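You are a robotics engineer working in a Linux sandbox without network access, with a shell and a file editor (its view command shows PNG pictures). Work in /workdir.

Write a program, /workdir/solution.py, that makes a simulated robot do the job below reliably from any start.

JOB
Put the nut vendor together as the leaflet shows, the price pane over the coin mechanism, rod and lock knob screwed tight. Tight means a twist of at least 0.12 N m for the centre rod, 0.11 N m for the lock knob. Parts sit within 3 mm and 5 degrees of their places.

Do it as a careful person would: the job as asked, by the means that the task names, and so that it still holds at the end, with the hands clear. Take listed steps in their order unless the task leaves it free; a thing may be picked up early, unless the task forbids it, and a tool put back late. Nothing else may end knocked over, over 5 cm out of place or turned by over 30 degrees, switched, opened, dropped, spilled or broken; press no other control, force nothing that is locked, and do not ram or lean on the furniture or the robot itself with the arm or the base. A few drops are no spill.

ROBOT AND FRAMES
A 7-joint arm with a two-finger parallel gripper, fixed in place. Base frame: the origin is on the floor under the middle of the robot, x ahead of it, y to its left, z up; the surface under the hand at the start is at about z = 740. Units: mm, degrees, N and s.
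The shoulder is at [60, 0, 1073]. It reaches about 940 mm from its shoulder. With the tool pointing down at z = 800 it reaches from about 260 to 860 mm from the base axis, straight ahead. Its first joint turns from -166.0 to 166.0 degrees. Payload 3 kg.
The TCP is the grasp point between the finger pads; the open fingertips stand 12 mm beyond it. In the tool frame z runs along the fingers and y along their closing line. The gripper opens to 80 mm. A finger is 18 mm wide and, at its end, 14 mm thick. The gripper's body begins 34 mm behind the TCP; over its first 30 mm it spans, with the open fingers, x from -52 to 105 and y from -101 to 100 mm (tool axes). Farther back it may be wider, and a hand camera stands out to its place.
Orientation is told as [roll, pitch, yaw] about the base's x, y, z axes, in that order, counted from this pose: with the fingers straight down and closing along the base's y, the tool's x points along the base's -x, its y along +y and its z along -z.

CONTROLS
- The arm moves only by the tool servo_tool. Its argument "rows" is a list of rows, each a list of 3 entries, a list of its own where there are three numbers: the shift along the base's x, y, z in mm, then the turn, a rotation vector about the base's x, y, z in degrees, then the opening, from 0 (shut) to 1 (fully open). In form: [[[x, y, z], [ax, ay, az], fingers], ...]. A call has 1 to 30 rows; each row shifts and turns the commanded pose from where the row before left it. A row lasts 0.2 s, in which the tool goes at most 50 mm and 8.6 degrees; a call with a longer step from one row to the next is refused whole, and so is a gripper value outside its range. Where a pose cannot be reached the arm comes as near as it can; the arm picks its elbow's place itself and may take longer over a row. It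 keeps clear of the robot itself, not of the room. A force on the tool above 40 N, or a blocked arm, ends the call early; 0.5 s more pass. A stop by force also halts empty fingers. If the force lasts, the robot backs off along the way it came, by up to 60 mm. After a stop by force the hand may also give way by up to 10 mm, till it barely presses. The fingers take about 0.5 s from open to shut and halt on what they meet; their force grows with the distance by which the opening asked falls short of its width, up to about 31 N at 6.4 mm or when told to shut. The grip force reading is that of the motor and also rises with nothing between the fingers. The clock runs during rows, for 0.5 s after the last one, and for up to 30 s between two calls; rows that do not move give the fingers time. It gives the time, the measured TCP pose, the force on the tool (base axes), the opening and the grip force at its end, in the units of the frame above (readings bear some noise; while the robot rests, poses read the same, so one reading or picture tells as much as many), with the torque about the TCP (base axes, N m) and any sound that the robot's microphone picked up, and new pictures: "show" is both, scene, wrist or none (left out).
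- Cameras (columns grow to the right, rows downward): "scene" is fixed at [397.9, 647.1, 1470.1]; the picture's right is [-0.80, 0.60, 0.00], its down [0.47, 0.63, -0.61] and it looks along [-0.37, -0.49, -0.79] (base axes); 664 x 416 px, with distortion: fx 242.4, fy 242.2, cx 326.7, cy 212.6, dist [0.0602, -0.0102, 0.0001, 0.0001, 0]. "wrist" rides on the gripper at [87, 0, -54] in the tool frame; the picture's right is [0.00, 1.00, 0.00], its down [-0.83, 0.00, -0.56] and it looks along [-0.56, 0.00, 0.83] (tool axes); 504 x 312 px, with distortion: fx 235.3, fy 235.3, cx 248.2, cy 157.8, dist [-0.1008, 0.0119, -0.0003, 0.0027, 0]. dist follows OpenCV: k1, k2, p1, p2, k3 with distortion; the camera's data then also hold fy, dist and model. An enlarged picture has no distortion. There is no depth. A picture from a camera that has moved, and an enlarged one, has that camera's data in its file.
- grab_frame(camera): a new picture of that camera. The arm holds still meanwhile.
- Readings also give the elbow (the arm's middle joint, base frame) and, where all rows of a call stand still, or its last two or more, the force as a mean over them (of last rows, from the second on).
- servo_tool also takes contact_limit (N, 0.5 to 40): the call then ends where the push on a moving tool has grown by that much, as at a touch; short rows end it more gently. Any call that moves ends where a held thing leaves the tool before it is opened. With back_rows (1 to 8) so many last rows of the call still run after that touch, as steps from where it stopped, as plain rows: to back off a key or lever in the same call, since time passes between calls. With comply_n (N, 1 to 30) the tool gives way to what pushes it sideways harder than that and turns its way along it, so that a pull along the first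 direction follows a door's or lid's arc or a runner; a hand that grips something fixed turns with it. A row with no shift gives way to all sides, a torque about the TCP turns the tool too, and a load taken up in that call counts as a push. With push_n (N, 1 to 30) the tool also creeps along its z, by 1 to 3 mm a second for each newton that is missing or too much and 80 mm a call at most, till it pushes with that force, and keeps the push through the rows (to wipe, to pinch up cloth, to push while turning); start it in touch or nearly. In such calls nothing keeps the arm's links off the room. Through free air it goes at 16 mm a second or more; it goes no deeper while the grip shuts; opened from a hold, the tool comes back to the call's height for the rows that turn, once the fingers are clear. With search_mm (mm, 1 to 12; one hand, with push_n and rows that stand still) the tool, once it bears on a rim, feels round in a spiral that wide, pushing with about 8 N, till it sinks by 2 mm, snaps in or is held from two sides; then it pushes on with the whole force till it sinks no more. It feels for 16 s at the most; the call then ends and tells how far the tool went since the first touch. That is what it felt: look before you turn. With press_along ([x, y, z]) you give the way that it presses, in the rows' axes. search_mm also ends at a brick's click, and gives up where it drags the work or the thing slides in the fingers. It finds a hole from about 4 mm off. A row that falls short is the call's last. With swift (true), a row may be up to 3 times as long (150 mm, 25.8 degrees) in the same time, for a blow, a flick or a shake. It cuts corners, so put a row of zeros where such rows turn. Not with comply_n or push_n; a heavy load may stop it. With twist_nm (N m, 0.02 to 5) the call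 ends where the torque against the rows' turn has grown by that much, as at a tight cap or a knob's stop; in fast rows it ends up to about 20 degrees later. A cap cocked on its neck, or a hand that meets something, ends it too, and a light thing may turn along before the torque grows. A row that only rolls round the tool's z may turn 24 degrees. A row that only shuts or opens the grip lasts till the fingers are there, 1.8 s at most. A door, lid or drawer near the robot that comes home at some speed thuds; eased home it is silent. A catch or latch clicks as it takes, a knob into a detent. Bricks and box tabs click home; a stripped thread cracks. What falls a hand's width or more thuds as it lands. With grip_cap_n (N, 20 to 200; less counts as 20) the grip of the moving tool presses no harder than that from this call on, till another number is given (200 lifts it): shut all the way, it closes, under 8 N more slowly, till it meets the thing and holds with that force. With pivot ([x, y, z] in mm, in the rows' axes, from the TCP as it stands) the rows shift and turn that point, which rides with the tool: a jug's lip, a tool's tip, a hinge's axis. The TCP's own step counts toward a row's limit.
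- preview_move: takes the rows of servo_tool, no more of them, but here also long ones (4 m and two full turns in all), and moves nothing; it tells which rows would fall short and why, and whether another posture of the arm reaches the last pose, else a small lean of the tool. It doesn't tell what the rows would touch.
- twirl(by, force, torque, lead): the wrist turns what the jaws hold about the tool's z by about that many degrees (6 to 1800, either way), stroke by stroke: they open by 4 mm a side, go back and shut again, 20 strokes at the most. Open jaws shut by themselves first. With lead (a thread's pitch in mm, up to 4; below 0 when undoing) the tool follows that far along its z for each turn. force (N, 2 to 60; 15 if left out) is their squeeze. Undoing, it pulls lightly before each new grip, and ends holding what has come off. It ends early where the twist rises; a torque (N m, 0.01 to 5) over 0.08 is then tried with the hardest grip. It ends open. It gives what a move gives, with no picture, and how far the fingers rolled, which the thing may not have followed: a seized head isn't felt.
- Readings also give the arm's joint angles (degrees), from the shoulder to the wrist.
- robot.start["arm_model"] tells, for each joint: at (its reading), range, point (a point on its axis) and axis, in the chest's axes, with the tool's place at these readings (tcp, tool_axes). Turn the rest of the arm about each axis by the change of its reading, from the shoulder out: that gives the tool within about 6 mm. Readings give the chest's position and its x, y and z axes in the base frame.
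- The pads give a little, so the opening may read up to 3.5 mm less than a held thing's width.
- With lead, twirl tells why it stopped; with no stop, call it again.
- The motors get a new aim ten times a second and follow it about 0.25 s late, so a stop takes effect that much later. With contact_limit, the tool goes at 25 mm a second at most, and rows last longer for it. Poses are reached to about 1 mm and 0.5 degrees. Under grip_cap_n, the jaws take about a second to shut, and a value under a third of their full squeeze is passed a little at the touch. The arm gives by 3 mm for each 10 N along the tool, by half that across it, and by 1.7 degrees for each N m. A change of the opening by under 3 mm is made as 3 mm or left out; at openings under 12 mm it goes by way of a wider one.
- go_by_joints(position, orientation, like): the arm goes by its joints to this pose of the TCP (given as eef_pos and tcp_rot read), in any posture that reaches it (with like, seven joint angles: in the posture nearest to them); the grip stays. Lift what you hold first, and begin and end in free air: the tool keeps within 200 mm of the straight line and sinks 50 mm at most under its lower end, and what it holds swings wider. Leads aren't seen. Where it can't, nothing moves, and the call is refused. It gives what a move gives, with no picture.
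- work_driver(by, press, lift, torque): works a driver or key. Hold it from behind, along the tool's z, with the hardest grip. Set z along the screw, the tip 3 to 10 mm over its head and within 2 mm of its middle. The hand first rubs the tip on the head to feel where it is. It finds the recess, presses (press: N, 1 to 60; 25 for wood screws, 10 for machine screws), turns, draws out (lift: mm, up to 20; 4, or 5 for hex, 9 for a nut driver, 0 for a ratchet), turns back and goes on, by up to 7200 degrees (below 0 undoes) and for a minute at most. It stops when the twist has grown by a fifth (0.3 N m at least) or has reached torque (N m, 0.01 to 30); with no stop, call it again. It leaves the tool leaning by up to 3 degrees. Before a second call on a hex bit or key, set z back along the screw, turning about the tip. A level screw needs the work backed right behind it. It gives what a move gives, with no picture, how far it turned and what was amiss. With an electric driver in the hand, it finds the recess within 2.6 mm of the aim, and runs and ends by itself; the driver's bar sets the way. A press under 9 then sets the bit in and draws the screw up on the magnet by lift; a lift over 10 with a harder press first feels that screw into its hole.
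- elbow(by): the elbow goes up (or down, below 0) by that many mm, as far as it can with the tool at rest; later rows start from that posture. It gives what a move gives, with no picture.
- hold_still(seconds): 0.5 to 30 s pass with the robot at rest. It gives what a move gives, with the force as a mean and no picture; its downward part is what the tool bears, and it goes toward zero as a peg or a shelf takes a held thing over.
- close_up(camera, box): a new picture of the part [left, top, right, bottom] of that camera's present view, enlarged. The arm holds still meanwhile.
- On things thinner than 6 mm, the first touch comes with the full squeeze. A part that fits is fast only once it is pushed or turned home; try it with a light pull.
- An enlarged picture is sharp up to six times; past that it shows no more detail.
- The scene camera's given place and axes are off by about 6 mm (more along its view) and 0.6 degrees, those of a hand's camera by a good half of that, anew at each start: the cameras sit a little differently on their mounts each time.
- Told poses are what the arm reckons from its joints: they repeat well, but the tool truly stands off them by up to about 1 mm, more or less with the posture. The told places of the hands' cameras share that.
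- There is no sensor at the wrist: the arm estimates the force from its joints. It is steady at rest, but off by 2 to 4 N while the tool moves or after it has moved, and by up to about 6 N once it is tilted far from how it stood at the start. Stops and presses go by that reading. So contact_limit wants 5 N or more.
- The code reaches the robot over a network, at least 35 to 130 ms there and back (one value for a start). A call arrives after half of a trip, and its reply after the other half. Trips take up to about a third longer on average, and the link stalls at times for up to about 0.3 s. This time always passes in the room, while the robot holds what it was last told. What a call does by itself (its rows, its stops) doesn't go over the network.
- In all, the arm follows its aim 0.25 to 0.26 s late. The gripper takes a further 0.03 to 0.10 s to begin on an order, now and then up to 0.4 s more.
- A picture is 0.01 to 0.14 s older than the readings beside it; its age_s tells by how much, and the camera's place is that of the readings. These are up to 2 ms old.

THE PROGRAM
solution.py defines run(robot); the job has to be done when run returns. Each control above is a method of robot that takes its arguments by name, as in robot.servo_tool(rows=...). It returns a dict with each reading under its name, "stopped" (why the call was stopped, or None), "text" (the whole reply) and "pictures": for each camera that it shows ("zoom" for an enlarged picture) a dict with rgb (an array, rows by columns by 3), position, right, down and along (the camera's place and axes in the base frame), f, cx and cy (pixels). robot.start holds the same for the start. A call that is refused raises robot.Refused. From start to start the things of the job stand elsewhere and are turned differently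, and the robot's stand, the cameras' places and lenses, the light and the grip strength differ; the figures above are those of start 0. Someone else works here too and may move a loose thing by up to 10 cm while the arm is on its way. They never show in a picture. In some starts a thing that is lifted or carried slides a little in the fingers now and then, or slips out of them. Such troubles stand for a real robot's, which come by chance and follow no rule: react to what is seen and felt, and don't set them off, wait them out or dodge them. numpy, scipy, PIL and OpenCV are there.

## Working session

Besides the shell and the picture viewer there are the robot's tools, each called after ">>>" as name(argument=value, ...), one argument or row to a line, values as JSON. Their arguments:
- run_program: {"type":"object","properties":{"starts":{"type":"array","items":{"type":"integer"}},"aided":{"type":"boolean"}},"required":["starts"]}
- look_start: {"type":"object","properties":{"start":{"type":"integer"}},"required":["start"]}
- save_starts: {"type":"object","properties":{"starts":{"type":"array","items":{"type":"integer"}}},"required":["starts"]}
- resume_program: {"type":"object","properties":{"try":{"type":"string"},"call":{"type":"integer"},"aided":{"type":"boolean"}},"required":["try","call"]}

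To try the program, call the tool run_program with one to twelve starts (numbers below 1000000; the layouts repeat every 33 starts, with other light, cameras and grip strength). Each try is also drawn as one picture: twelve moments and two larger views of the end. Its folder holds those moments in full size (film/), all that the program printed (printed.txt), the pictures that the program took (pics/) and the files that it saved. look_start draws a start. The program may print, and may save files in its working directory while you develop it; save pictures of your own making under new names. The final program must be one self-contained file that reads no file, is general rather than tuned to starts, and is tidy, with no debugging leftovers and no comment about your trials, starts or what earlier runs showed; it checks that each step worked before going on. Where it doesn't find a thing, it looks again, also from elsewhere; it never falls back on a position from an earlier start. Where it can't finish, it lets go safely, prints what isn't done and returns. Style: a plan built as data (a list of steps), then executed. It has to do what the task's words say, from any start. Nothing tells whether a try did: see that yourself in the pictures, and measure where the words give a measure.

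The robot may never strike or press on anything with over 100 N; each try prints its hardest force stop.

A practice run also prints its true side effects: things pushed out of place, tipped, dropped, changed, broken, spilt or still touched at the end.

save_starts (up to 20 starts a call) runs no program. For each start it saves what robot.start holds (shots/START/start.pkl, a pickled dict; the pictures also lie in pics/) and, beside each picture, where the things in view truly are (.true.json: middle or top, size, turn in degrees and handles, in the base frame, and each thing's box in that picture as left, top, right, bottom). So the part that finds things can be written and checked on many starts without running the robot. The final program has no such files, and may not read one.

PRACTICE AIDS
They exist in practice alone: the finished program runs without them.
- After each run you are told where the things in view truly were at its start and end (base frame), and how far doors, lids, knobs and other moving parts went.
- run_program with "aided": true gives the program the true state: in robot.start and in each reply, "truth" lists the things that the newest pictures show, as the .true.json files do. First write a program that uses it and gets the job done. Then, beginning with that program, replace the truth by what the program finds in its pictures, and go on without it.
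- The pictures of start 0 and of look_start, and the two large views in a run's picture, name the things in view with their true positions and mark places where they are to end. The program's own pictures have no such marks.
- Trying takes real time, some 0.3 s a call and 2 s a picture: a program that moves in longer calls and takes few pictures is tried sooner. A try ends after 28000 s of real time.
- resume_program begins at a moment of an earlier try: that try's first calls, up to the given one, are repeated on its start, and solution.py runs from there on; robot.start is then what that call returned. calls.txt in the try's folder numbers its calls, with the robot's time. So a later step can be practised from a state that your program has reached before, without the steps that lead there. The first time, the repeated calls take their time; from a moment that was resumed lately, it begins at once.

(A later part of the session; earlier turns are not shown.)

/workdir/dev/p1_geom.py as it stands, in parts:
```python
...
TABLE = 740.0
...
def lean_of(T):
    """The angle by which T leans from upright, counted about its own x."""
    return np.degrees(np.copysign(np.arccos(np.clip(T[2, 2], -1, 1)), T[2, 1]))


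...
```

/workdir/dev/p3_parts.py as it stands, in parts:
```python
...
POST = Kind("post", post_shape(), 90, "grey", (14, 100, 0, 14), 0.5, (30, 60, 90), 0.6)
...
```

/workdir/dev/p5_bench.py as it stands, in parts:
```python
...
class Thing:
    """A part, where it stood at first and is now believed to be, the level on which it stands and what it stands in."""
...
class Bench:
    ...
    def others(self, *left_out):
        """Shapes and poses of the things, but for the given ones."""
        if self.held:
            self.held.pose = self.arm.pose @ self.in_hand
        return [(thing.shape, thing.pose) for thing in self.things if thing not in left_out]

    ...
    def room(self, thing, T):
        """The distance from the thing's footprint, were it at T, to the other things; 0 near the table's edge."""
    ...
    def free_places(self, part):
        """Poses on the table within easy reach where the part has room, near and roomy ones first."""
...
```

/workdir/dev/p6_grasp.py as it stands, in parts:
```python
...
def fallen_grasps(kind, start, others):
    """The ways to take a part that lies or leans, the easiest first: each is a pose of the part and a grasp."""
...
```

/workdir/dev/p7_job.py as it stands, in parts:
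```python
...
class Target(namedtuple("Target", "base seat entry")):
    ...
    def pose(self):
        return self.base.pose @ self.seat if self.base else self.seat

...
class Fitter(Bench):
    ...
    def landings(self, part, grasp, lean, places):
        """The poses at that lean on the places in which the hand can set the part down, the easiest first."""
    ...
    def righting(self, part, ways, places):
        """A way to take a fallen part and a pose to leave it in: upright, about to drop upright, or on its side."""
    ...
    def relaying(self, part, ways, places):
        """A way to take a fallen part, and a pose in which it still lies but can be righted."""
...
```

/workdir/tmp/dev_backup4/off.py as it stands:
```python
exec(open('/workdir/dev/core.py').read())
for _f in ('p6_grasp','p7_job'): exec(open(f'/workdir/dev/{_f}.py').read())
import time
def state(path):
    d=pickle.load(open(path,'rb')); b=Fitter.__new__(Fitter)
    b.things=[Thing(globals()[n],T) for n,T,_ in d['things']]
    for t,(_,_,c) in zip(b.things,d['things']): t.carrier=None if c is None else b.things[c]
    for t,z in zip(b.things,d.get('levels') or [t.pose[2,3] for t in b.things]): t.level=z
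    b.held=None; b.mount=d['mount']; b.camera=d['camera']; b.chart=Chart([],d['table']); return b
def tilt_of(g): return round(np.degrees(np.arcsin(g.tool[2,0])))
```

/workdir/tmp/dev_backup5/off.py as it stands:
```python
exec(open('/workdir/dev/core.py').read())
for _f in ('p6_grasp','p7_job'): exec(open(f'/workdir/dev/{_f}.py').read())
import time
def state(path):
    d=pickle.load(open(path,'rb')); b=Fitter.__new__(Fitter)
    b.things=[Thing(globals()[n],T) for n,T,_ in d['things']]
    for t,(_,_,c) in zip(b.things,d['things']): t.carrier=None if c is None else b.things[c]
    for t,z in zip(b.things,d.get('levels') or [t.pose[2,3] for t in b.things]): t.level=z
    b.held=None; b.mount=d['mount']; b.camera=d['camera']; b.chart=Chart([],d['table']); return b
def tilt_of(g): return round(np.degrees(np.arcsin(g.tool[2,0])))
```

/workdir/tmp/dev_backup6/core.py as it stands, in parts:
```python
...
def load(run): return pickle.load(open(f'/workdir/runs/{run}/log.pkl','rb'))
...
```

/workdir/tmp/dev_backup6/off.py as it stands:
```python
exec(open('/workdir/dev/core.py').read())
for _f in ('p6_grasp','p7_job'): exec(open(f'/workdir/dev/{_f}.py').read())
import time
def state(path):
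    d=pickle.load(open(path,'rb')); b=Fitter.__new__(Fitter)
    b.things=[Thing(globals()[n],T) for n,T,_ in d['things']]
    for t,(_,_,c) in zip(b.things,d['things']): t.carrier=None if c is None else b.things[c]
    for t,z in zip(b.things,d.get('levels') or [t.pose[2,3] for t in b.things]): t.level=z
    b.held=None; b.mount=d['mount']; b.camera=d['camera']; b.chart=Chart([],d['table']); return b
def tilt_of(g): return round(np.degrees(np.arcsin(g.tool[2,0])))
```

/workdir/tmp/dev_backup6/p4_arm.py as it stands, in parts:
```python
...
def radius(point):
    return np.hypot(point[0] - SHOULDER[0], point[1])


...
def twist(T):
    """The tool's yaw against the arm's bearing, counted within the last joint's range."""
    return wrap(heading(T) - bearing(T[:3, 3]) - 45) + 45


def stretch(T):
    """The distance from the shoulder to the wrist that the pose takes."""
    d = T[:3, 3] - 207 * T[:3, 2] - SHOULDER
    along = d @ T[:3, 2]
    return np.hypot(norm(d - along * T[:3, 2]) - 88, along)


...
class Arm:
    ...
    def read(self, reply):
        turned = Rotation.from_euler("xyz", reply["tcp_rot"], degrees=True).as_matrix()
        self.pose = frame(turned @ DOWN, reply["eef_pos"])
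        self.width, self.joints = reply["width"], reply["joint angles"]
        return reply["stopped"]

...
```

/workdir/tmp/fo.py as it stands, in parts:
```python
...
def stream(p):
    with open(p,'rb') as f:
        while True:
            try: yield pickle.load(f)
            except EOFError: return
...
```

```bash
cd /workdir; cat tmp/slips.py; cat dev/t_drop.py dev/t_job.py; cat dev/tail.py; ls runs | tr '\n' ' '
```

```text
import sys,re,os,glob
for d in sorted(sum((glob.glob(f'runs/{a}_start*') for a in sys.argv[1:]),[])):
  if not os.path.exists(d+'/arm.txt'): continue
  L=open(d+'/arm.txt').read().split('\n')
  last=None
  for i,l in enumerate(L):
    m=re.match(r'(\d+) ([\d.]+) (\S+) (\S+) (\d+) at\[(.*?)\].* w([\d.]+)',l)
    if not m: continue
    at=[float(x) for x in m[6].split(',')]
    if m[3] in('close_on/fingers','take/fingers'): last=(int(m[1]),float(m[2]),at,float(m[7]))
    if 'held thing left' in l:
        print(d[5:],m[1],m[3],'w',last[3],'dt',round(float(m[2])-last[1],1),'d',[round(a-b) for a,b in zip(at,last[2])],re.search(r'row \d+',l)[0],'of',m[5],l.split('left the')[1][:150])
def _drop(b,part,rng,dist=None,zs=None):
    "practice only: lets go of a part on its way to the vendor"
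    B=b.all(BODY)[0]; z={POST:215,ROD:200,PANE:220,PRICE_PANE:220,KNOB:250,SLEEVE:150,MECHANISM:110,COVER:150,WHEEL:150,DRAWER:110,LID:250,DECK:150}[part.kind]
    g=b.approach(part,Target(None,part.pose,1),[])
    if not g: return False
    b.take(part,g); a=b.arm
    d=B.pose[:3,3]-part.pose[:3,3]; T=shifted(part.pose,d*(1,1,0)); T[2,3]=TABLE+z
    goal=within_reach(pose(*T[:3,3],yaw_of(T)+bearing(T[:3,3])-bearing(part.pose[:3,3]))@inv(b.in_hand)); poses=b.route(goal)
    if not part.shape.tall:
        up=shifted(a.aim,45*UP); tilt=rng.uniform(35,60); T=tool_pose(up[:3,3]+np.r_[rng.normal(0,15,2),0],heading(up),tilt)
        T=T if reachable(T) and stretch(T)<690 else tool_pose(T[:3,3],bearing(T[:3,3])+90,tilt); T=within_reach(shifted(T,max(0,b.headroom(T)-12)*UP)); b.travel(T); a.fingers(g.grip.width+12); log('DROP',part.kind.name,round(tilt)); return True
    s=25+np.cumsum(norm(np.diff([a.aim[:3,3]]+[p[:3,3] for p in poses],axis=0))); dist=dist or rng.uniform(100,300)
    k=min(int(np.searchsorted(s,dist)),len(poses)-3,26); rows=a.rows(poses[:k+3])
    for r in rows[k:]: r[2]=(g.grip.width+6)/80
    a.call(b.robot.servo_tool,rows=rows); a.aim=a.pose; a.opening=g.grip.width+6
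    log('DROP',part.kind.name,'after',round(s[k]),'moved',(poses[k][:3,3]-(b.home.pose@g.tool)[:3,3]).round())
    return True
def run(robot):
    b=Fitter(_Robot(robot)); b.take_stock(); rng=np.random.default_rng(int(robot.start['pictures']['wrist']['f']*1000)); _save(b,0)
    near=lambda k: sorted(b.all(k),key=lambda t:radius(t.middle))
    todo=[*near(KNOB),*near(SLEEVE)[:1],*near(MECHANISM),*near(ROD),*near(POST)[:3]]
    for part in todo:
        target=Target(b.all(BODY)[0],pose(),10); done=''
        try:
            if not _drop(b,part,rng): continue
            b.gripped=1000; b.recover(target); n=b.robot.n
            b.persist(lambda: None,Target(None,pose(),0)); done=f'calls {n}-{b.robot.n}'
        except Trouble as e:
            done='FAILED'; b.recover(target); b.stand_clear(); part.astray=False
        ok=lean_of(part.pose)==0 and done!='FAILED'
        if not ok: b.things.remove(part)
        log('RESULT',part.kind.name,done,(part.pose[:3,3]-(0,0,TABLE)).round(1),round(lean_of(part.pose))); print(part.kind.name[-6:],done)
def run(robot):
    b=None
    try:
        if robot.start.get('clock',0)<0.5:
            b=Fitter(_Robot(robot)); b.take_stock(); k0=0
            log('mount',b.mount[:3,3].round(2),turn_between(np.eye(4),b.mount).round(2))
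        else: b,k0=_restore(robot)
        for k in range(k0,min(len(PLAN),int(open('/workdir/last.txt').read()))):
            _save(b,k); log(f'STEP {k} {PLAN[k].kind.name} after call {b.robot.n} clock {b.robot.clock:.0f} real {_time.time()-_T0:.0f}')
            b.do(PLAN[k],PLAN[k+1:])
        _save(b,k+1); print('END after call',b.robot.n,'real',round(_time.time()-_T0))
    except Trouble as e: print('GAVE UP at step',k if b.chart and 'k' in dir() else None,e)
    b.stand_clear()
    try:
        t=b.all(BODY)[0]
        b.travel(within_reach(b.aimed(t.middle+(0,0,60),430,0,-5))); cv2.imwrite('end.png',b.picture(np.vstack([t.corners,t.corners+(0,0,120)]),5).rgb[:,:,::-1])
    except Exception as e: print('no end view',e)


# ================================================================ DEV ONLY
import pickle as _pickle, sys as _sys, os as _os, time as _time
_LOG=[]; _T0=_time.time()
def _draw(view,items,others=(),text=None,scale=1):
    im=cv2.resize(np.ascontiguousarray(view.rgb[:,:,::-1]),None,fx=scale,fy=scale,interpolation=cv2.INTER_CUBIC)
    for shape,T in items:
        p,t=view.visible(shape,T,others)
        if not len(p): continue
        at,n=view.lines(T,p,t); off,st=view.edges_near(at,n,1.5)
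        for a,o,s in zip(at,off,st):
            q=((a+0.5)*scale-0.5)*16
            cv2.circle(im,(int(q[0]),int(q[1])),10,(0,255,0) if abs(o)<0.9 and s>0.2 else (255,0,255),-1,cv2.LINE_AA,4)
    if text: cv2.putText(im,text,(3,14),0,0.5,(0,255,255),1)
    return im
def _names(): return {id(v.shape):k for k,v in globals().items() if isinstance(v,Kind) and k!='PRICE_PANE'}|{id(v):'='+k for k,v in globals().items() if isinstance(v,Shape)}
def _items(items):
    n=_names(); return [(n[id(s)],T.copy()) for s,T in items if id(s) in n]
class _Robot:
    def __init__(s,r): s._r=r; s.start=r.start; s.Refused=r.Refused; s.n=0; s.npic=0; s.clock=0
    def __getattr__(s,name):
        f=getattr(s._r,name)
        def g(**k):
            s.n+=1
            try: r=f(**k)
            except s.Refused as e: log('   REFUSED',name,str(e)[:300]); raise
            s.clock=r.get('clock',s.clock)
            if name!='close_up' and 'eef_pos' in r:
                extra=[l for l in r['text'].split('\n') if ':' not in l or l.split(':')[0] not in ('clock','eef_pos','tcp_rot','force','mean force','moment','width','finger_force','joint angles','elbow','chest position','chest axes','stops so far')]
                with open('arm.txt','a') as f_: f_.write(f"{s.n} {r['clock']} {_sys._getframe(4).f_code.co_name}/{_sys._getframe(3).f_code.co_name} {name} {len(k.get('rows',()))} at{r['eef_pos']} rot{r['tcp_rot']} q{np.round(r['joint angles']).astype(int).tolist()} F{r['force']} M{r['moment']} w{r['width']} {' | '.join(extra)[:300]}\n")
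            if r.get('stopped'): log(f'   #{s.n} stop:',r['stopped'][:70])
            if name=='close_up': s.npic+=1; s.last=r['pictures']['zoom']
            return r
        return g
VERBOSE=True
_rd=Arm.read
def _read(self,reply): self.reply=reply; self.force=np.array(reply['force']); return _rd(self,reply)
Arm.read=_read
_lastview=[None]
_pic=Bench.picture
def _picture(self,*a,**k):
    v=_pic(self,*a,**k); v.n=self.robot.n; _lastview[0]=v
    with open('log.pkl','ab') as f: _pickle.dump(dict(n=v.n,pic=self.robot.last,T=self.arm.pose,w=self.arm.width,mount=self.mount,by=_sys._getframe(1).f_code.co_name),f)
    return v
Bench.picture=_picture
def _note(tag,views,shape,prior,others,r,**more):
    name=_names().get(id(shape),'?'); v=views[0]; d=r.pose[:3,3]-prior[:3,3]
    txt=f"{v.n} {tag} {name} {r.share:.2f}/{r.points}"
    log('   ',txt,'at',r.pose[:3,3].round(1),round(yaw_of(r.pose),1),'d',d.round(2),turn_between(prior,r.pose).round(1))
    _os.makedirs('dbg',exist_ok=True); cv2.imwrite(f'dbg/{v.n:04d}_{tag}_{name.strip("=")}.jpg',_draw(v,[(shape,r.pose)],others,txt),[1,92])
    with open('fits.pkl','ab') as f: _pickle.dump(dict(n=[v.n for v in views],tag=tag,name=name,prior=prior,others=_items(others),pose=r.pose,share=r.share,points=r.points,**more),f)
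_match,_fit=match,fit; _depth=[0]
def match(view,kind,rough,span,others=(),**k):
    _depth[0]+=1
    try: r=_match(view,kind,rough,span,others,**k)
    finally: _depth[0]-=1
    _note(_sys._getframe(1).f_code.co_name,[view],kind.shape,rough,others,r,span=span,k=k); return r
def fit(views,shape,prior,slack,others=(),**k):
    r=_fit(views,shape,prior,slack,others,**k)
    if not _depth[0] and _sys._getframe(1).f_code.co_name not in ('look_at_part','look_at_pane'): _note(_sys._getframe(1).f_code.co_name,views,shape,prior,others,r,slack=slack,k=k)
    return r
np.set_printoptions(suppress=True,linewidth=200)

_slip=Fitter.look_in_hand
def _look_in_hand(self,*a):
    prior=self.arm.pose@self.in_hand; _slip(self,*a); T=self.arm.pose@self.in_hand; v=_lastview[0]; o=self.others(self.held)
    p,t=v.visible(self.held.shape,T,o); sh=0
    if len(p): off,st=v.edges_near(*v.lines(T,p,t),1.5); sh=np.mean((abs(off)<0.9)&(st>0.2))
    _note('inhand',[v],self.held.shape,prior,o,Fit(T,sh,len(p)),tool=self.arm.pose)
Fitter.look_in_hand=_look_in_hand
def log(*a):
    with open('log.txt','a') as f: print(*a,file=f)
def _wrap(cls,name,show):
    f=getattr(cls,name)
    def g(self,*a,**k):
        r=f(self,*a,**k); t=show(self,a,r)
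        if t: log(f'  #{self.robot.n} {name}',t)
        return r
    setattr(cls,name,g)
_wrap(Fitter,'approach',lambda b,a,g: g and f"cost {g.cost:.1f} at{g.grip.at} tilt {np.degrees(np.arcsin(g.tool[2,0])):.0f} skew {g.grip.skew} tw {twist(a[0].pose@g.pick):.0f}>{twist(a[1].pose@pose(yaw=g.turn)@g.tool):.0f} st {stretch(a[0].pose@g.pick):.0f} early {g.early}")
_wrap(Fitter,'take',lambda b,a,r: f"width {b.gripped} F{b.arm.force}")
_wrap(Fitter,'insert',lambda b,a,r: f"{'JAM ' if r>2.5 else ''}left {r:.1f} off{a[3]} F{b.arm.force}")
_wrap(Fitter,'sits',lambda b,a,r: str(r))
_wrap(Bench,'seek',lambda b,a,r: f"SEEK {a[0].kind.name} {a[0].middle.round(0)}")
_wrap(Bench,'unwind',lambda b,a,r: str(np.round(b.arm.joints)))
_wrap(Fitter,'set_aside',lambda b,a,r: f"ASIDE {a[0].kind.name} {r} {a[0].middle.round()}")
_wrap(Fitter,'slide_rack',lambda b,a,r: f"SLIDE {(inv(a[0].root.first)@a[0].root.pose)[:2,3].round(1)} {yaw_of(inv(a[0].root.first)@a[0].root.pose):.1f}")
_wrap(Fitter,'mouth',lambda b,a,r: b.held.shape.clear and f"{(inv(a[0].pose)@r)[:2,3].round(2)} {yaw_of(inv(a[0].pose)@r):.2f}")
_wrap(Arm,'land',lambda b,a,r: str(b.error(*a[:2]).round(2)))
_wrap(Bench,'dip_to',lambda b,a,r: (b.headroom(a[0])>15 or not r) and f'{r} {b.headroom(a[0]):.0f}')
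_wrap(Arm,'twirl',lambda b,a,r: f"{r} rolled {b.reply.get('fingers rolled')} at {b.at}")
_ti=Trouble.__init__
def _tinit(self,msg): _ti(self,msg); log('TROUBLE',msg)
Trouble.__init__=_tinit
_se=View.strip_end
def _strip_end(v,point,across,*a):
    e=_se(v,point,across,*a); s=(e-point)@unit(np.cross(point-v.eye,across)); im=np.ascontiguousarray(v.rgb[:,:,::-1]).copy()
    for q,c in ((point,(0,0,255)),(e,(0,255,255))):
        for y in (-3,3): cv2.circle(im,tuple(np.round(v.project(q+y*across)).astype(int).tolist()),2,c,-1)
    cv2.putText(im,f'{v.n} {s:.2f}',(3,14),0,0.5,(0,255,255),1); _os.makedirs('dbg',exist_ok=True); cv2.imwrite(f'dbg/{v.n:04d}_end.jpg',im); log('    end',v.n,round(s,2)); return e
View.strip_end=_strip_end
def _save(b,k):
    ix={id(t):i for i,t in enumerate(b.things)}; names={id(v):n for n,v in globals().items() if isinstance(v,Kind)}
    d=dict(things=[(names[id(t.kind)],t.pose,ix.get(id(t.carrier))) for t in b.things],levels=[t.level for t in b.things],firsts=[t.first for t in b.things],mount=b.mount,camera=b.camera,lens=b.lens,
           aim=b.arm.aim,opening=b.arm.opening,table=b.chart.table,n=b.robot.n,k=k)
    _pickle.dump(d,open(f'state{k}.pkl','wb'))
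def _restore(robot):
    "resume: /workdir/resume.txt holds the path of a state file"
    d=_pickle.load(open(open('/workdir/resume.txt').read().strip(),'rb'))
    r=_Robot(robot); r.n=d['n']; rep=r.hold_still(seconds=0.5)
    r.start=dict(rep,pictures=dict(wrist=d['lens'])); b=Fitter(r)
    b.things=[Thing(globals()[n],T) for n,T,_ in d['things']]
    for t,(_,_,c) in zip(b.things,d['things']): t.carrier=None if c is None else b.things[c]
    for t,z in zip(b.things,d.get('levels') or [t.pose[2,3] for t in b.things]): t.level=z
    for t,T in zip(b.things,d.get('firsts',())): t.first=T
    b.mount=d['mount']; b.camera=d['camera']; b.arm.aim=d['aim']; b.arm.opening=d['opening']
    b.chart=Chart([],d['table']); return b,d['k']
_mf=match_fallen
def match_fallen(views,kind,lean,place,others):
    _depth[0]+=1
    try: r=_mf(views,kind,lean,place,others)
    finally: _depth[0]-=1
    name=_names()[id(kind.shape)]; txt=f"{views[0].n} {name} {lean} {r.share:.2f}/{r.points} lean {lean_of(r.pose):.0f}"
    log('    fallen',txt,(apply(r.pose,kind.shape.middle)-(0,0,TABLE)).round(1),'place',(place[:3,3]-(0,0,TABLE)).round())
    _os.makedirs('dbg',exist_ok=True); cv2.imwrite(f'dbg/{views[0].n:04d}_fallen_{name}_{lean}.jpg',np.hstack([_draw(v,[(kind.shape.all_round,r.pose)],others,txt) for v in views]),[1,92])
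    with open('fits.pkl','ab') as f: _pickle.dump(dict(n=[v.n for v in views],tag='fallen',name=name,lean=lean,prior=place,others=_items(others),pose=r.pose,share=r.share,points=r.points),f)
    return r
_wrap(Bench,'search',lambda b,a,r: f"SEARCH {a[0].kind.name} {r} lean {lean_of(a[0].pose):.0f} {(a[0].middle-(0,0,TABLE)).round()} carrier {a[0].carrier and a[0].carrier.kind.name}")
_ld=Fitter.lay_down
def _lay_down(b,T): log(f'  #{b.robot.n} lay_down lean {lean_of(b.home.pose):.0f}>{lean_of(T):.0f} tilt {np.degrees(np.arcsin((b.home.pose@b.grasp.tool)[2,0])):.0f}>{np.degrees(np.arcsin((T@b.grasp.tool)[2,0])):.0f} grip {b.grasp.grip.at} at',T[:3,3].round()); _ld(b,T)
Fitter.lay_down=_lay_down
002_start1 003_start7 004_start7 005_start7 006_start7 007_start7 008_start5 009_start5 010_start10 010_start12 010_start15 010_start17 010_start2 010_start3 010_start6 010_start9 011_start2 011_start7 012_start3 013_start3 014_start3 015_start3 016_start3 017_start3 018_start3 019_start3 020_start3 021_start3 022_start3 023_start3 024_start12 024_start9 025_start9 026_start12 026_start4 027_start3 028_start3 029_start3 030_start0 030_start1 030_start2 030_start4 031_start1 032_start1 033_start1 034_start0 035_start12 035_start2 035_start4 035_start5 036_start11 036_start2 036_start3 036_start4 036_start6 036_start7 036_start8 036_start9 037_start10 037_start11 037_start13 037_start14 037_start15 037_start16 037_start17 037_start18 037_start19 037_start6 037_start7 038_start10 038_start15 038_start18 038_start39 038_start44 038_start50 039_start10 039_start33 039_start34 039_start35 039_start36 039_start37 039_start38 039_start40 039_start41 039_start43 039_start48 039_start51 040_start0 040_start12 040_start14 040_start2 040_start5 040_start6 040_start8 040_start9 041_start0 041_start14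 041_start5 041_start9 042_start12 042_start2 042_start6 042_start8 
```

```bash
cd /workdir; python3 tmp/slips.py 030 031 032 033 034 035 036 037 038 039 2>&1 | cut -c1-220 | head -60
```

```text
035_start5 212 insert/travel w 3.2 dt 5.3 d [57, -111, 148] row 13 of 23  tool; the commanded pose is now the measured one
035_start5 450 insert/travel w 39.7 dt 5.0 d [12, -99, 246] row 12 of 23  tool; the commanded pose is now the measured one
036_start6 76 shift/move w 8.4 dt 1.6 d [-1, -1, 21] row 6 of 7  tool; the commanded pose is now the measured one
036_start6 599 insert/travel w 27.0 dt 5.6 d [0, 0, 176] row 6 of 27  tool; the commanded pose is now the measured one
036_start8 507 insert/travel w 39.8 dt 3.6 d [0, 0, 139] row 5 of 20  tool; the commanded pose is now the measured one
037_start10 84 insert/travel w 3.5 dt 3.8 d [14, 17, 101] row 6 of 14  tool; the commanded pose is now the measured one
037_start10 314 shift/move w 13.6 dt 1.6 d [0, 0, 20] row 6 of 7  tool; the commanded pose is now the measured one
037_start18 125 shift/move w 21.2 dt 1.4 d [0, 0, 15] row 5 of 7  tool; the commanded pose is now the measured one
037_start18 382 shift/move w 2.6 dt 1.6 d [0, 0, 22] row 6 of 7  tool; the commanded pose is now the measured one
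037_start6 493 shift/move w 39.7 dt 2.1 d [1, -1, 25] row 7 of 7  tool; the commanded pose is now the measured one
038_start10 91 insert/travel w 3.5 dt 3.5 d [3, 4, 85] row 5 of 17  tool; the commanded pose is now the measured one
038_start15 143 insert/travel w 23.6 dt 4.0 d [-1, -1, 100] row 5 of 30  tool; the commanded pose is now the measured one
038_start50 158 insert/travel w 20.9 dt 3.1 d [1, 0, 87] row 3 of 12  tool; the commanded pose is now the measured one
039_start10 89 insert/travel w 3.5 dt 3.8 d [12, 13, 98] row 6 of 14  tool; the commanded pose is now the measured one
039_start10 395 insert/travel w 2.4 dt 3.2 d [0, 0, 95] row 4 of 15  tool; the commanded pose is now the measured one
039_start34 150 insert/travel w 26.2 dt 4.1 d [61, 10, 73] row 7 of 18  tool; the commanded pose is now the measured one
039_start34 232 shift/move w 3.5 dt 2.2 d [0, 0, 25] row 7 of 7  tool; the commanded pose is now the measured one
039_start34 363 insert/travel w 13.4 dt 5.0 d [-78, 94, 52] row 9 of 30  tool; the commanded pose is now the measured one
039_start37 327 shift/move w 13.5 dt 2.3 d [0, 0, 25] row 7 of 7  tool; the commanded pose is now the measured one
039_start43 137 shift/move w 21.1 dt 1.6 d [0, 0, 18] row 6 of 7  tool; the commanded pose is now the measured one
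039_start43 488 insert/travel w 39.6 dt 5.8 d [200, -215, 218] row 15 of 22  tool; the commanded pose is now the measured one
039_start43 526 insert/travel w 27.4 dt 6.7 d [-16, 137, 170] row 10 of 18  tool; the commanded pose is now the measured one
039_start51 101 shift/move w 3.3 dt 2.1 d [0, 0, 25] row 7 of 7  tool; the commanded pose is now the measured one
039_start51 414 insert/travel w 2.2 dt 4.8 d [-4, 25, 110] row 10 of 30  tool; the commanded pose is now the measured one
```

```bash
cd /workdir; python3 - <<'E'
import pickle
s=pickle.load(open('shots/0/start.pkl','rb'))
m=s['arm_model']
import pprint; pprint.pprint(m,width=200)
E
grep -h -n "short\|limit" runs/04[12]_start*/arm.txt | cut -c1-420 | head -20; grep -c "" runs/042_start*/arm.txt; grep -h "RESULT\|TROUBLE" runs/042_start12/log.txt; cat tmp/up.py tmp/why.py
```

```text
{'at': [42.24, -18.04, 0.78, 139.28, 0.27, 58.77, 42.84],
 'axis': [[0.0, 0.0, 1.0], [-0.6722, 0.7403, 0.0], [-0.2293, -0.2082, 0.9508], [-0.6818, 0.7316, -0.0042], [0.627, 0.5814, -0.5185], [-0.68, 0.7332, -0.0002], [0.0001, -0.0001, -1.0]],
 'point': [[60.0, 0.0, 0.0], [60.0, 0.0, 0.0], [-12.5, -65.8, 300.5], [44.8, -12.2, 326.0], [316.7, 240.4, 197.4], [316.7, 240.4, 197.4], [381.3, 300.2, 90.4]],
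 'range': [[-164.0, 164.0], [-99.0, 99.0], [-164.0, 164.0], [6.0, 174.0], [-164.0, 164.0], [-33.0, 179.0], [-209.0, 119.0]],
 'slides': [False, False, False, False, False, False, False],
 'tcp': [381.3, 300.2, -9.6],
 'tool_axes': [[-1.0, 0.0, -0.0001], [0.0, 1.0, -0.0001], [0.0001, -0.0001, -1.0]]}
43:72 141.8 g/unwind servo_tool 13 at[648.0, 142.6, 1037.0] rot[-0.4, 48.9, 2.3] q[10, 62, 0, 28, 9, 139, 12] F[-0.4, 1.1, -0.2] M[-0.42, -0.05, -0.26] w26.6 out of reach, approached as far as the arm can: row 8 (row 8: the arm is stretched; short by 40.0 mm and 0.0 degrees) | joints allow a turn about the tool's z of: [110.0, -230.0]
73:116 303.1 take/close_on servo_tool 9 at[390.2, -235.6, 786.4] rot[-0.2, 46.0, 144.9] q[40, -78, -120, 158, -164, 49, -98] F[-0.2, -0.7, 1.3] M[0.17, 0.22, 0.11] w39.3 out of reach, approached as far as the arm can: row 5 (row 5: joint 5 at its end (1 is at the shoulder); short by 5.0 mm and 0.0 degrees) | joints allow a turn about the tool's z of: [230.0, -110.0]
70:112 273.4 dip_to/travel servo_tool 21 at[188.1, 347.3, 810.5] rot[0.3, 46.0, -111.0] q[144, -64, -114, 165, -164, 47, -84] F[1.6, 0.0, 0.0] M[0.1, -0.21, 0.1] w38.4 out of reach, approached as far as the arm can: row 21 (row 21: joint 5 at its end (1 is at the shoulder); short by 8.0 mm and 0.0 degrees) | joints allow a turn about the tool's z of: [220.0, -130.0]
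71:113 274.9 g/unwind servo_tool 12 at[189.7, 353.9, 896.7] rot[0.0, 45.9, -111.3] q[132, -59, -93, 169, -143, 41, -92] F[0.9, -0.1, -2.3] M[0.25, -0.25, 0.13] w38.4 out of reach, approached as far as the arm can: row 5 (row 5: the arm would meet the robot's body; short by 35.0 mm and 0.0 degrees) | joints allow a turn about the tool's z of: [0.0, -180.0]
74:116 287.5 dip_to/travel servo_tool 1 at[188.4, 345.9, 811.0] rot[0.4, 46.0, -111.0] q[142, -66, -115, 165, -164, 48, -88] F[0.8, -0.6, 0.3] M[-0.01, -0.25, 0.19] w38.4 out of reach, approached as far as the arm can: row 1 (row 1: joint 5 at its end (1 is at the shoulder); short by 8.0 mm and 0.0 degrees) | joints allow a turn about the tool's z of: [220.0, -120.0]
88:134 345.3 g/unwind servo_tool 15 at[189.4, 352.5, 889.5] rot[0.0, -24.0, 68.2] q[132, -24, -81, 162, -98, 16, 74] F[0.2, 0.6, -0.6] M[-0.01, -0.21, -0.01] w25.5 out of reach, approached as far as the arm can: row 5 (row 5: the arm would meet the robot's body; short by 10.0 mm and 0.0 degrees) | joints allow a turn about the tool's z of: [0.0, -290.0]
129:192 505.2 take/close_on servo_tool 9 at[409.1, 130.7, 788.1] rot[0.4, -23.5, 12.2] q[37, 22, -14, 168, -1, -33, 14] F[-0.3, -1.8, 0.7] M[0.27, -0.21, 0.15] w39.1 out of reach, approached as far as the arm can: row 3 (row 3: joint 6 at its end (1 is at the shoulder); short by 4.0 mm and 0.0 degrees) | joints allow a turn about the tool's z of: [120.0, -230.0]
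136:202 547.9 take/close_on servo_tool 9 at[409.5, 130.7, 783.3] rot[0.0, 45.7, -167.7] q[120, -38, -118, 162, -164, 48, -46] F[-0.8, -0.5, 0.3] M[0.08, -0.26, 0.04] w39.1 out of reach, approached as far as the arm can: row 4 (row 4: joint 5 at its end (1 is at the shoulder); short by 3.0 mm and 0.0 degrees) | joints allow a turn about the tool's z of: [180.0, -160.0]
148:218 601.9 g/unwind servo_tool 14 at[417.2, 134.3, 971.7] rot[0.1, -14.3, 12.3] q[-33, -47, 62, 161, 59, 45, -32] F[-1.1, -0.4, -0.6] M[-0.04, -0.3, 0.0] w25.8 out of reach, approached as far as the arm can: row 7 (row 7: the arm would meet the robot's body; short by 37.0 mm and 0.0 degrees) | joints allow a turn about the tool's z of: [40.0, -10.0]
runs/042_start12/arm.txt:302
runs/042_start2/arm.txt:246
runs/042_start6/arm.txt:293
runs/042_start8/arm.txt:275
TROUBLE the fingers do not get down to the lock knob
RESULT lock knob calls 77-145 [ 387.8 -228.2    0. ] 0
RESULT sleeve calls 155-167 [ 153.3 -217.1    0. ] 0
RESULT coin mechanism calls 178-196 [ 245.9 -816.7    0. ] 0
RESULT centre rod calls 205-300 [  -0.1 -603.4    5. ] 0
TROUBLE there is no way to stand the post up
TROUBLE there is no way to stand the post up
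TROUBLE there is no way to stand the post up
TROUBLE there is no way to stand the post up
TROUBLE there is no way to stand the post up
RESULT post FAILED [  45.  -657.2   26.9] 90
RESULT post calls 422-428 [ -23.7 -474.     0. ] 0
RESULT post calls 437-466 [ 178.2 -669.3    0. ] 0
exec(open('/workdir/dev/off.py').read())
import glob
rng=np.random.default_rng(int(sys.argv[1]))
for path in sys.argv[2:]:
    b=state(path); b.failed=[]
    for kind in (KNOB,SLEEVE):
      for lean in kind.leans:
        part=b.all(kind)[0]; out=[]; t0=time.time()
        for trial in range(4):
          with b.supposing():
            home=part.middle
            for _ in range(200):
                P=pose(*(home[:2]+rng.normal(0,35,2)),TABLE,rng.uniform(0,360))
                g=b.ground(P[:3,3],b.others(part)); T=shifted(P,(g[2,3]-TABLE)*UP)@part.shape.resting(lean)
                pts=apply(T,part.shape.walls)+UP
                if g[2,3]<TABLE+22 and b.chart.on_table(P[:3,3]) and not any(s.holds(apply(inv(A),pts)).any() for s,A in b.others(part)): break
            part.pose=T; part.carrier=None; txt=f'r{radius(T[:3,3]):.0f}z{g[2,3]-TABLE:.0f}:'
            for k in range(4):
                ways=fallen_grasps(kind,part.pose,b.others(part)); places=b.free_places(part)[:30]
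                plan=b.righting(part,ways,places) or b.relaying(part,ways,places)
                if not plan: txt+=f'NONE({len(ways)},{b.free_without(part,b.movable())})'; break
                T,g,goal=plan; l=lean_of(goal); tl=lambda A: np.degrees(np.arcsin(A[2,0]))
                txt+=f'[{tl(T@g.tool):.0f}>{tl(goal@g.tool):.0f} l{l:.0f}]'
                if abs(l)<30: break
                rest=min(kind.leans,key=lambda r:abs(wrap(abs(r)-abs(l)))); part.pose=goal@inv(part.shape.resting(l))@part.shape.resting(np.copysign(rest,l))
            out.append(txt)
        print(kind.name[-5:],lean,' '.join(out),f'{time.time()-t0:.0f}s',flush=True)
exec(open('/workdir/tmp/fo.py').read().split("if __name__")[0])
import collections
for a in sys.argv[1:]:
    run,n=a.split(':'); rs=[r for r in stream(f'/workdir/runs/{run}/fits.pkl') if r['tag']=='fallen' and r['n'][0]==int(n)]
    r=max(rs,key=lambda r:r['share']); kind=globals()[r['name']]; others=[(nm,shp(nm),T) for nm,T in r['others']]
    c=collections.Counter()
    for T in likenesses(kind,r['pose']):
        for grip,tool,_ in lying_tools(kind,np.degrees(np.arctan2(*T[2,1:3]))):
            if strain(T@tool,HOVER)==np.inf: c['reach']+=1; continue
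            o=grip.width+grip.spare
            if clearance(T@tool,o,[])<0.4: c['table']+=1; continue
            if clearance(T@tool,o,[(kind.shape,T)],pads=False)<0.4: c['self']+=1; continue
            c[','.join(sorted({nm for nm,s,A in others if clearance(T@tool,o,[(s,A)])<0.4})) or 'OK']+=1
    print(a,apply(r['pose'],kind.shape.middle).round(),f"low {apply(r['pose'],kind.shape.outline)[:,2].min()-TABLE:.1f}",c.most_common(9))
```

```bash
cd /workdir; cat dev/off.py tmp/ed.py; grep -n "SEARCH\|TROUBLE\|ASIDE\|lay_down\|DROP" runs/042_start12/log.txt | tail -22; sed -n 1,12p tmp/fo.py
```

```text
exec(open('/workdir/dev/core.py').read())
for _f in ('p6_grasp','p7_job'): exec(open(f'/workdir/dev/{_f}.py').read())
import time
def state(path):
    d=pickle.load(open(path,'rb')); b=Fitter.__new__(Fitter)
    b.things=[Thing(globals()[n],T) for n,T,_ in d['things']]
    for t,(_,_,c) in zip(b.things,d['things']): t.carrier=None if c is None else b.things[c]
    for t,z in zip(b.things,d.get('levels') or [t.pose[2,3] for t in b.things]): t.level=z
    b.held=None; b.mount=d['mount']; b.camera=d['camera']; b.chart=Chart([],d['table']); return b
def tilt_of(g): return round(np.degrees(np.arcsin(g.tool[2,0])))
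def sub(f,a,b):
    f='/workdir/dev/'+dict(g='p1_geom',v='p2_vision',parts='p3_parts',arm='p4_arm',bench='p5_bench',grasp='p6_grasp',job='p7_job').get(f,f)+'.py'
    s=open(f).read(); assert s.count(a)==1,(f,s.count(a),a); open(f,'w').write(s.replace(a,b))
def swap(f,start,end,new):
    f='/workdir/dev/'+dict(g='p1_geom',v='p2_vision',parts='p3_parts',arm='p4_arm',bench='p5_bench',grasp='p6_grasp',job='p7_job').get(f,f)+'.py'
    s=open(f).read(); assert s.count(start)==1,(f,start); a=s.index(start); b=s.index(end,a+1) if end else len(s); open(f,'w').write(s[:a]+new+s[b:])
130:  #196 search SEARCH coin mechanism True lean 0 [ 246. -816.   22.] carrier None
136:DROP centre rod after 161 moved [  1.  -0. 161.]
223:  #300 search SEARCH centre rod False lean 0 [  -0. -603.   60.] carrier post rack
229:DROP post after 294 moved [ 70.  48. 210.]
263:  #339 search SEARCH post True lean 90 [  88. -623.   27.] carrier None
273:  #356 set_aside ASIDE post True [ -23. -473.  795.]
283:  #374 set_aside ASIDE post True [  60. -400.  795.]
284:TROUBLE there is no way to stand the post up
293:  #382 search SEARCH post True lean 90 [  88. -622.   27.] carrier None
294:TROUBLE there is no way to stand the post up
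303:  #390 search SEARCH post True lean 90 [  88. -622.   27.] carrier None
304:TROUBLE there is no way to stand the post up
313:  #398 search SEARCH post True lean 90 [  88. -623.   27.] carrier None
314:TROUBLE there is no way to stand the post up
324:  #408 search SEARCH post True lean 90 [  88. -623.   27.] carrier None
325:TROUBLE there is no way to stand the post up
331:DROP post after 139 moved [ -0.  -0. 139.]
340:  #428 search SEARCH post True lean 0 [ -24. -474.   55.] carrier None
346:DROP post after 264 moved [ 48.  28. 210.]
363:  #449 search SEARCH post True lean 90 [  88. -623.   26.] carrier None
366:  #454 lay_down lean 90>0 tilt 46>-44 grip (0, 0, 84) at [ 178. -670.  740.]
376:  #466 search SEARCH post True lean 0 [ 178. -669.   55.] carrier None
exec(open('/workdir/dev/off.py').read())
def stream(p):
    with open(p,'rb') as f:
        while True:
            try: yield pickle.load(f)
            except EOFError: return
def shp(n): return globals()[n[1:]] if n[0]=='=' else globals()[n].shape
def surveys(run,names=None):
    L={r['n']:r for r in stream(f'/workdir/runs/{run}/log.pkl')}
    for r in stream(f'/workdir/runs/{run}/fits.pkl'):
        if r['tag']=='fallen' and r['lean']==0 and (not names or r['name'][:4] in names):
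            views=[View(L[n]['pic'],L[n]['mount'],[(finger_shape(round(L[n]['w'])),L[n]['T'])]) for n in r['n']]
```

```bash
cd /workdir; cat > tmp/dbg12.py <<'E'
exec(open('/workdir/tmp/fo.py').read().split("if __name__")[0])
b=state('runs/042_start12/state0.pkl'); b.failed=[]
rs=[r for r in stream('runs/042_start12/fits.pkl') if r['tag']=='fallen' and 400<r['n'][0]<408]
r=max(rs,key=lambda r:r['share']); print(r['n'],r['share'])
part=Thing(POST,r['pose']); 
th=[Thing(globals()[n],T) for n,T in r['others']]
for t in th:
    if t.pose[2,3]>TABLE+3: t.carrier=th[0]
b.things=th+[part]
ways=fallen_grasps(POST,part.pose,b.others(part)); places=b.free_places(part)[:30]
print(len(ways),[round(b.room(part,p)) for p in places])
for T,g in ways: print(g.cost,g.grip.at,'tilt',np.degrees(np.arcsin((T@g.tool)[2,0])).round(),lean_of(T),twist(T@g.tool).round(),stretch(T@g.tool).round(), [len(b.landings(part,g,l,places)) for l in (0,90,-90)])
print(b.righting(part,ways,places), b.relaying(part,ways,places))
E
OMP_NUM_THREADS=1 python3 tmp/dbg12.py
```

```text
[402, 404, 408] 0.8925281473899693
2 [59, 59, 58, 58, 84, 83, 84, 83, 72, 74, 72, 74, 57, 57, 56, 56, 77, 79, 77, 79, 43, 43, 41, 41, 64, 64, 52, 52, 53, 53]
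1.6180322424203046 (0, 0, 84) tilt 28.0 90.02595110901659 -56.0 589.0 [0, 24, 0]
7.42215734865127 (0, 0, 84) tilt 28.0 90.02595110901659 -56.0 589.0 [0, 24, 0]
None None
```

```bash
cd /workdir; cat >> tmp/dbg12.py <<'E'
T,g=ways[0]
for goal in b.landings(part,g,90,places)[:24]:
    w=fallen_grasps(POST,goal,b.others(part))
    print(goal[:3,3].round(),radius(goal[:3,3]).round(),len(w),[round(np.degrees(np.arcsin((A@k.tool)[2,0]))) for A,k in w][:30], b.righting(part,w,places) is not None)
E
OMP_NUM_THREADS=1 python3 tmp/dbg12.py
```

```text
[402, 404, 408] 0.8925281473899693
2 [59, 59, 58, 58, 84, 83, 84, 83, 72, 74, 72, 74, 57, 57, 56, 56, 77, 79, 77, 79, 43, 43, 41, 41, 64, 64, 52, 52, 53, 53]
1.6180322424203046 (0, 0, 84) tilt 28.0 90.02595110901659 -56.0 589.0 [0, 24, 0]
7.42215734865127 (0, 0, 84) tilt 28.0 90.02595110901659 -56.0 589.0 [0, 24, 0]
None None
[ 388. -567.  747.] 655.0 65 [28, 38, 28, 14, 14, 0, 14, 0, -14, 14, 28, 38, 28, 28, 0, -14, -24, -14, 0, -14, 14, 14, 0, -14, 0, 14, 14, -24, 0, -24] False
[ 388. -567.  747.] 655.0 65 [28, 38, 28, 14, 14, 0, 14, 0, -14, 14, 28, 38, 28, 28, 0, -14, -24, -14, 0, -14, 14, 14, 0, -14, 0, 14, 14, -24, 0, -24] False
[ 408. -602.  747.] 695.0 62 [28, 14, 28, 28, 14, 0, -14, -14, -24, 14, 0, -14, 28, -24, 0, -14, 14, 0, -14, 0, -14, 14, 14, 14, 28, 0, 0, -24, 14, 14] False
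[ 408. -602.  747.] 695.0 62 [28, 14, 28, 28, 14, 0, -14, -14, -24, 14, 0, -14, 28, -24, 0, -14, 14, 0, -14, 0, -14, 14, 14, 14, 28, 0, 0, -24, 14, 14] False
[ 459. -569.  747.] 695.0 78 [28, 14, 0, 28, 14, 28, 14, 0, -14, -24, 14, 0, -14, -24, -14, 14, 0, -14, -24, 28, -24, 14, 14, 0, 14, 0, -14, -24, 14, 0] False
[ 459. -569.  747.] 695.0 78 [28, 14, 0, 28, 14, 28, 14, 0, -14, -24, 14, 0, -14, -24, -14, 14, 0, -14, -24, 28, -24, 14, 0, 14, 0, -14, -24, 14, 0, -14] False
[ 481. -534.  747.] 680.0 46 [0, -14, 0, -14, -24, 14, 0, -14, -24, 14, 0, -14, -24, 28, 14, 0, -14, 28, 14, 0, -24, -24, 0, -14, 0, -14, -24, 14, 0, -14] False
[ 481. -534.  747.] 680.0 46 [0, -14, 0, -14, -24, 14, 0, -14, -24, 14, 0, -14, -24, 28, 14, 0, -14, 28, 14, 0, -24, -24, 0, -14, 0, -14, -24, 14, 0, -14] False
[ 366. -607.  747.] 680.0 76 [-14, -14, -24, 28, 14, 0, -14, -24, 14, 0, -14, -24, 28, 28, 14, 0, -14, 28, 14, 0, -24, 0, -14, 14, 0, 14, 28, 14, 28, 14] False
[ 366. -607.  747.] 680.0 76 [-14, -14, -24, 28, 14, 0, -14, -24, 14, 0, -14, -24, 28, 28, 14, 0, -14, 28, 14, 0, -24, 0, -14, 14, 0, 14, 28, 14, 28, 14] False
[ 418. -578.  747.] 680.0 66 [0, -14, 14, 0, 14, 0, 28, 14, 0, 28, 14, 0, -24, 14, 0, -14, 14, 0, -14, -24, 28, 14, 0, 14, 0, 28, 14, 28, 28, -24] False
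[ 418. -578.  747.] 680.0 66 [0, -14, 14, 0, 14, 0, 28, 14, 0, 28, 14, 0, -24, 14, 0, -14, 14, 0, -14, -24, 28, 14, 0, 14, 0, 28, 14, 28, 28, -24] False
[ 413. -534.  747.] 640.0 39 [14, 0, -14, 28, 14, 0, -14, 28, 38, 28, 14, 14, 38, 28, 28, 28, -24, 38, 28, 14, 0, -14, 28, 14, 0, -14, 28, 14, 28, 14] False
[ 413. -534.  747.] 640.0 39 [14, 0, -14, 28, 14, 0, -14, 28, 38, 28, 14, 14, 38, 28, 28, 28, -24, 38, 28, 14, 0, -14, 28, 14, 0, -14, 28, 14, 28, 14] False
[ 472. -493.  747.] 642.0 90 [-14, 0, -14, -24, 0, -14, -24, 0, -14, -24, 28, 14, 0, -14, 14, 28, -24, 14, 14, -14, 0, 14, -14, -24, 0, -24, 28, 14, 0, 14] False
[ 472. -493.  747.] 642.0 90 [-14, 0, -14, -24, 0, -14, -24, 0, -14, -24, 28, 14, 0, -14, 28, 14, -24, 14, 14, -14, 14, 0, -14, -24, 0, -24, 28, 14, 0, 14] False
[ 437. -470.  747.] 602.0 66 [0, -14, 14, 0, 14, 0, 14, 0, 28, 14, 0, 28, -24, 14, 0, -14, 14, 0, -14, -24, 28, 14, 0, 14, 0, 28, 28, 14, 28, -24] False
[ 437. -470.  747.] 602.0 66 [0, -14, 14, 0, 14, 0, 14, 0, 28, 14, 0, 28, -24, 14, 0, -14, 14, 0, -14, -24, 28, 14, 0, 14, 0, 28, 28, 14, 28, -24] False
[ 394. -501.  747.] 602.0 76 [-14, -14, -24, 28, 14, 0, -14, -24, 14, 0, -14, -24, 28, 14, 0, -14, 28, 14, 0, 28, -24, 0, -14, 14, 0, 28, 14, 14, 28, 14] False
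[ 394. -501.  747.] 602.0 76 [-14, -14, -24, 28, 14, 0, -14, -24, 14, 0, -14, -24, 28, 14, 0, -14, 28, 14, 0, 28, -24, 0, -14, 14, 0, 28, 14, 14, 28, 14] False
[ 382. -556.  747.] 642.0 90 [-14, 0, -14, -24, 0, -14, -24, 0, -14, -24, 14, 0, -14, 28, 14, 28, -24, 14, 14, -14, 14, 0, -14, -24, 0, -24, 28, 0, 14, 0] False
[ 382. -556.  747.] 642.0 90 [-14, 0, -14, -24, 0, -14, -24, 0, -14, -24, 14, 0, -14, 28, 14, 28, -24, 14, 14, -14, 14, 0, -14, -24, 0, -24, 14, 0, 28, 14] False
[ 396. -479.  747.] 585.0 78 [14, 0, -14, -24, -14, 28, 14, 0, -14, -24, 14, 0, 14, 14, 0, -14, -24, 28, 28, 28, -24, 14, 28, 14, 0, 14, 0, -14, -24, 14] False
[ 396. -479.  747.] 585.0 78 [14, 0, -14, -24, -14, 28, 14, 0, -14, -24, 14, 0, 14, 14, 0, -14, -24, 28, 28, 28, -24, 14, 28, 14, 0, 14, 0, -14, -24, 14] False
```

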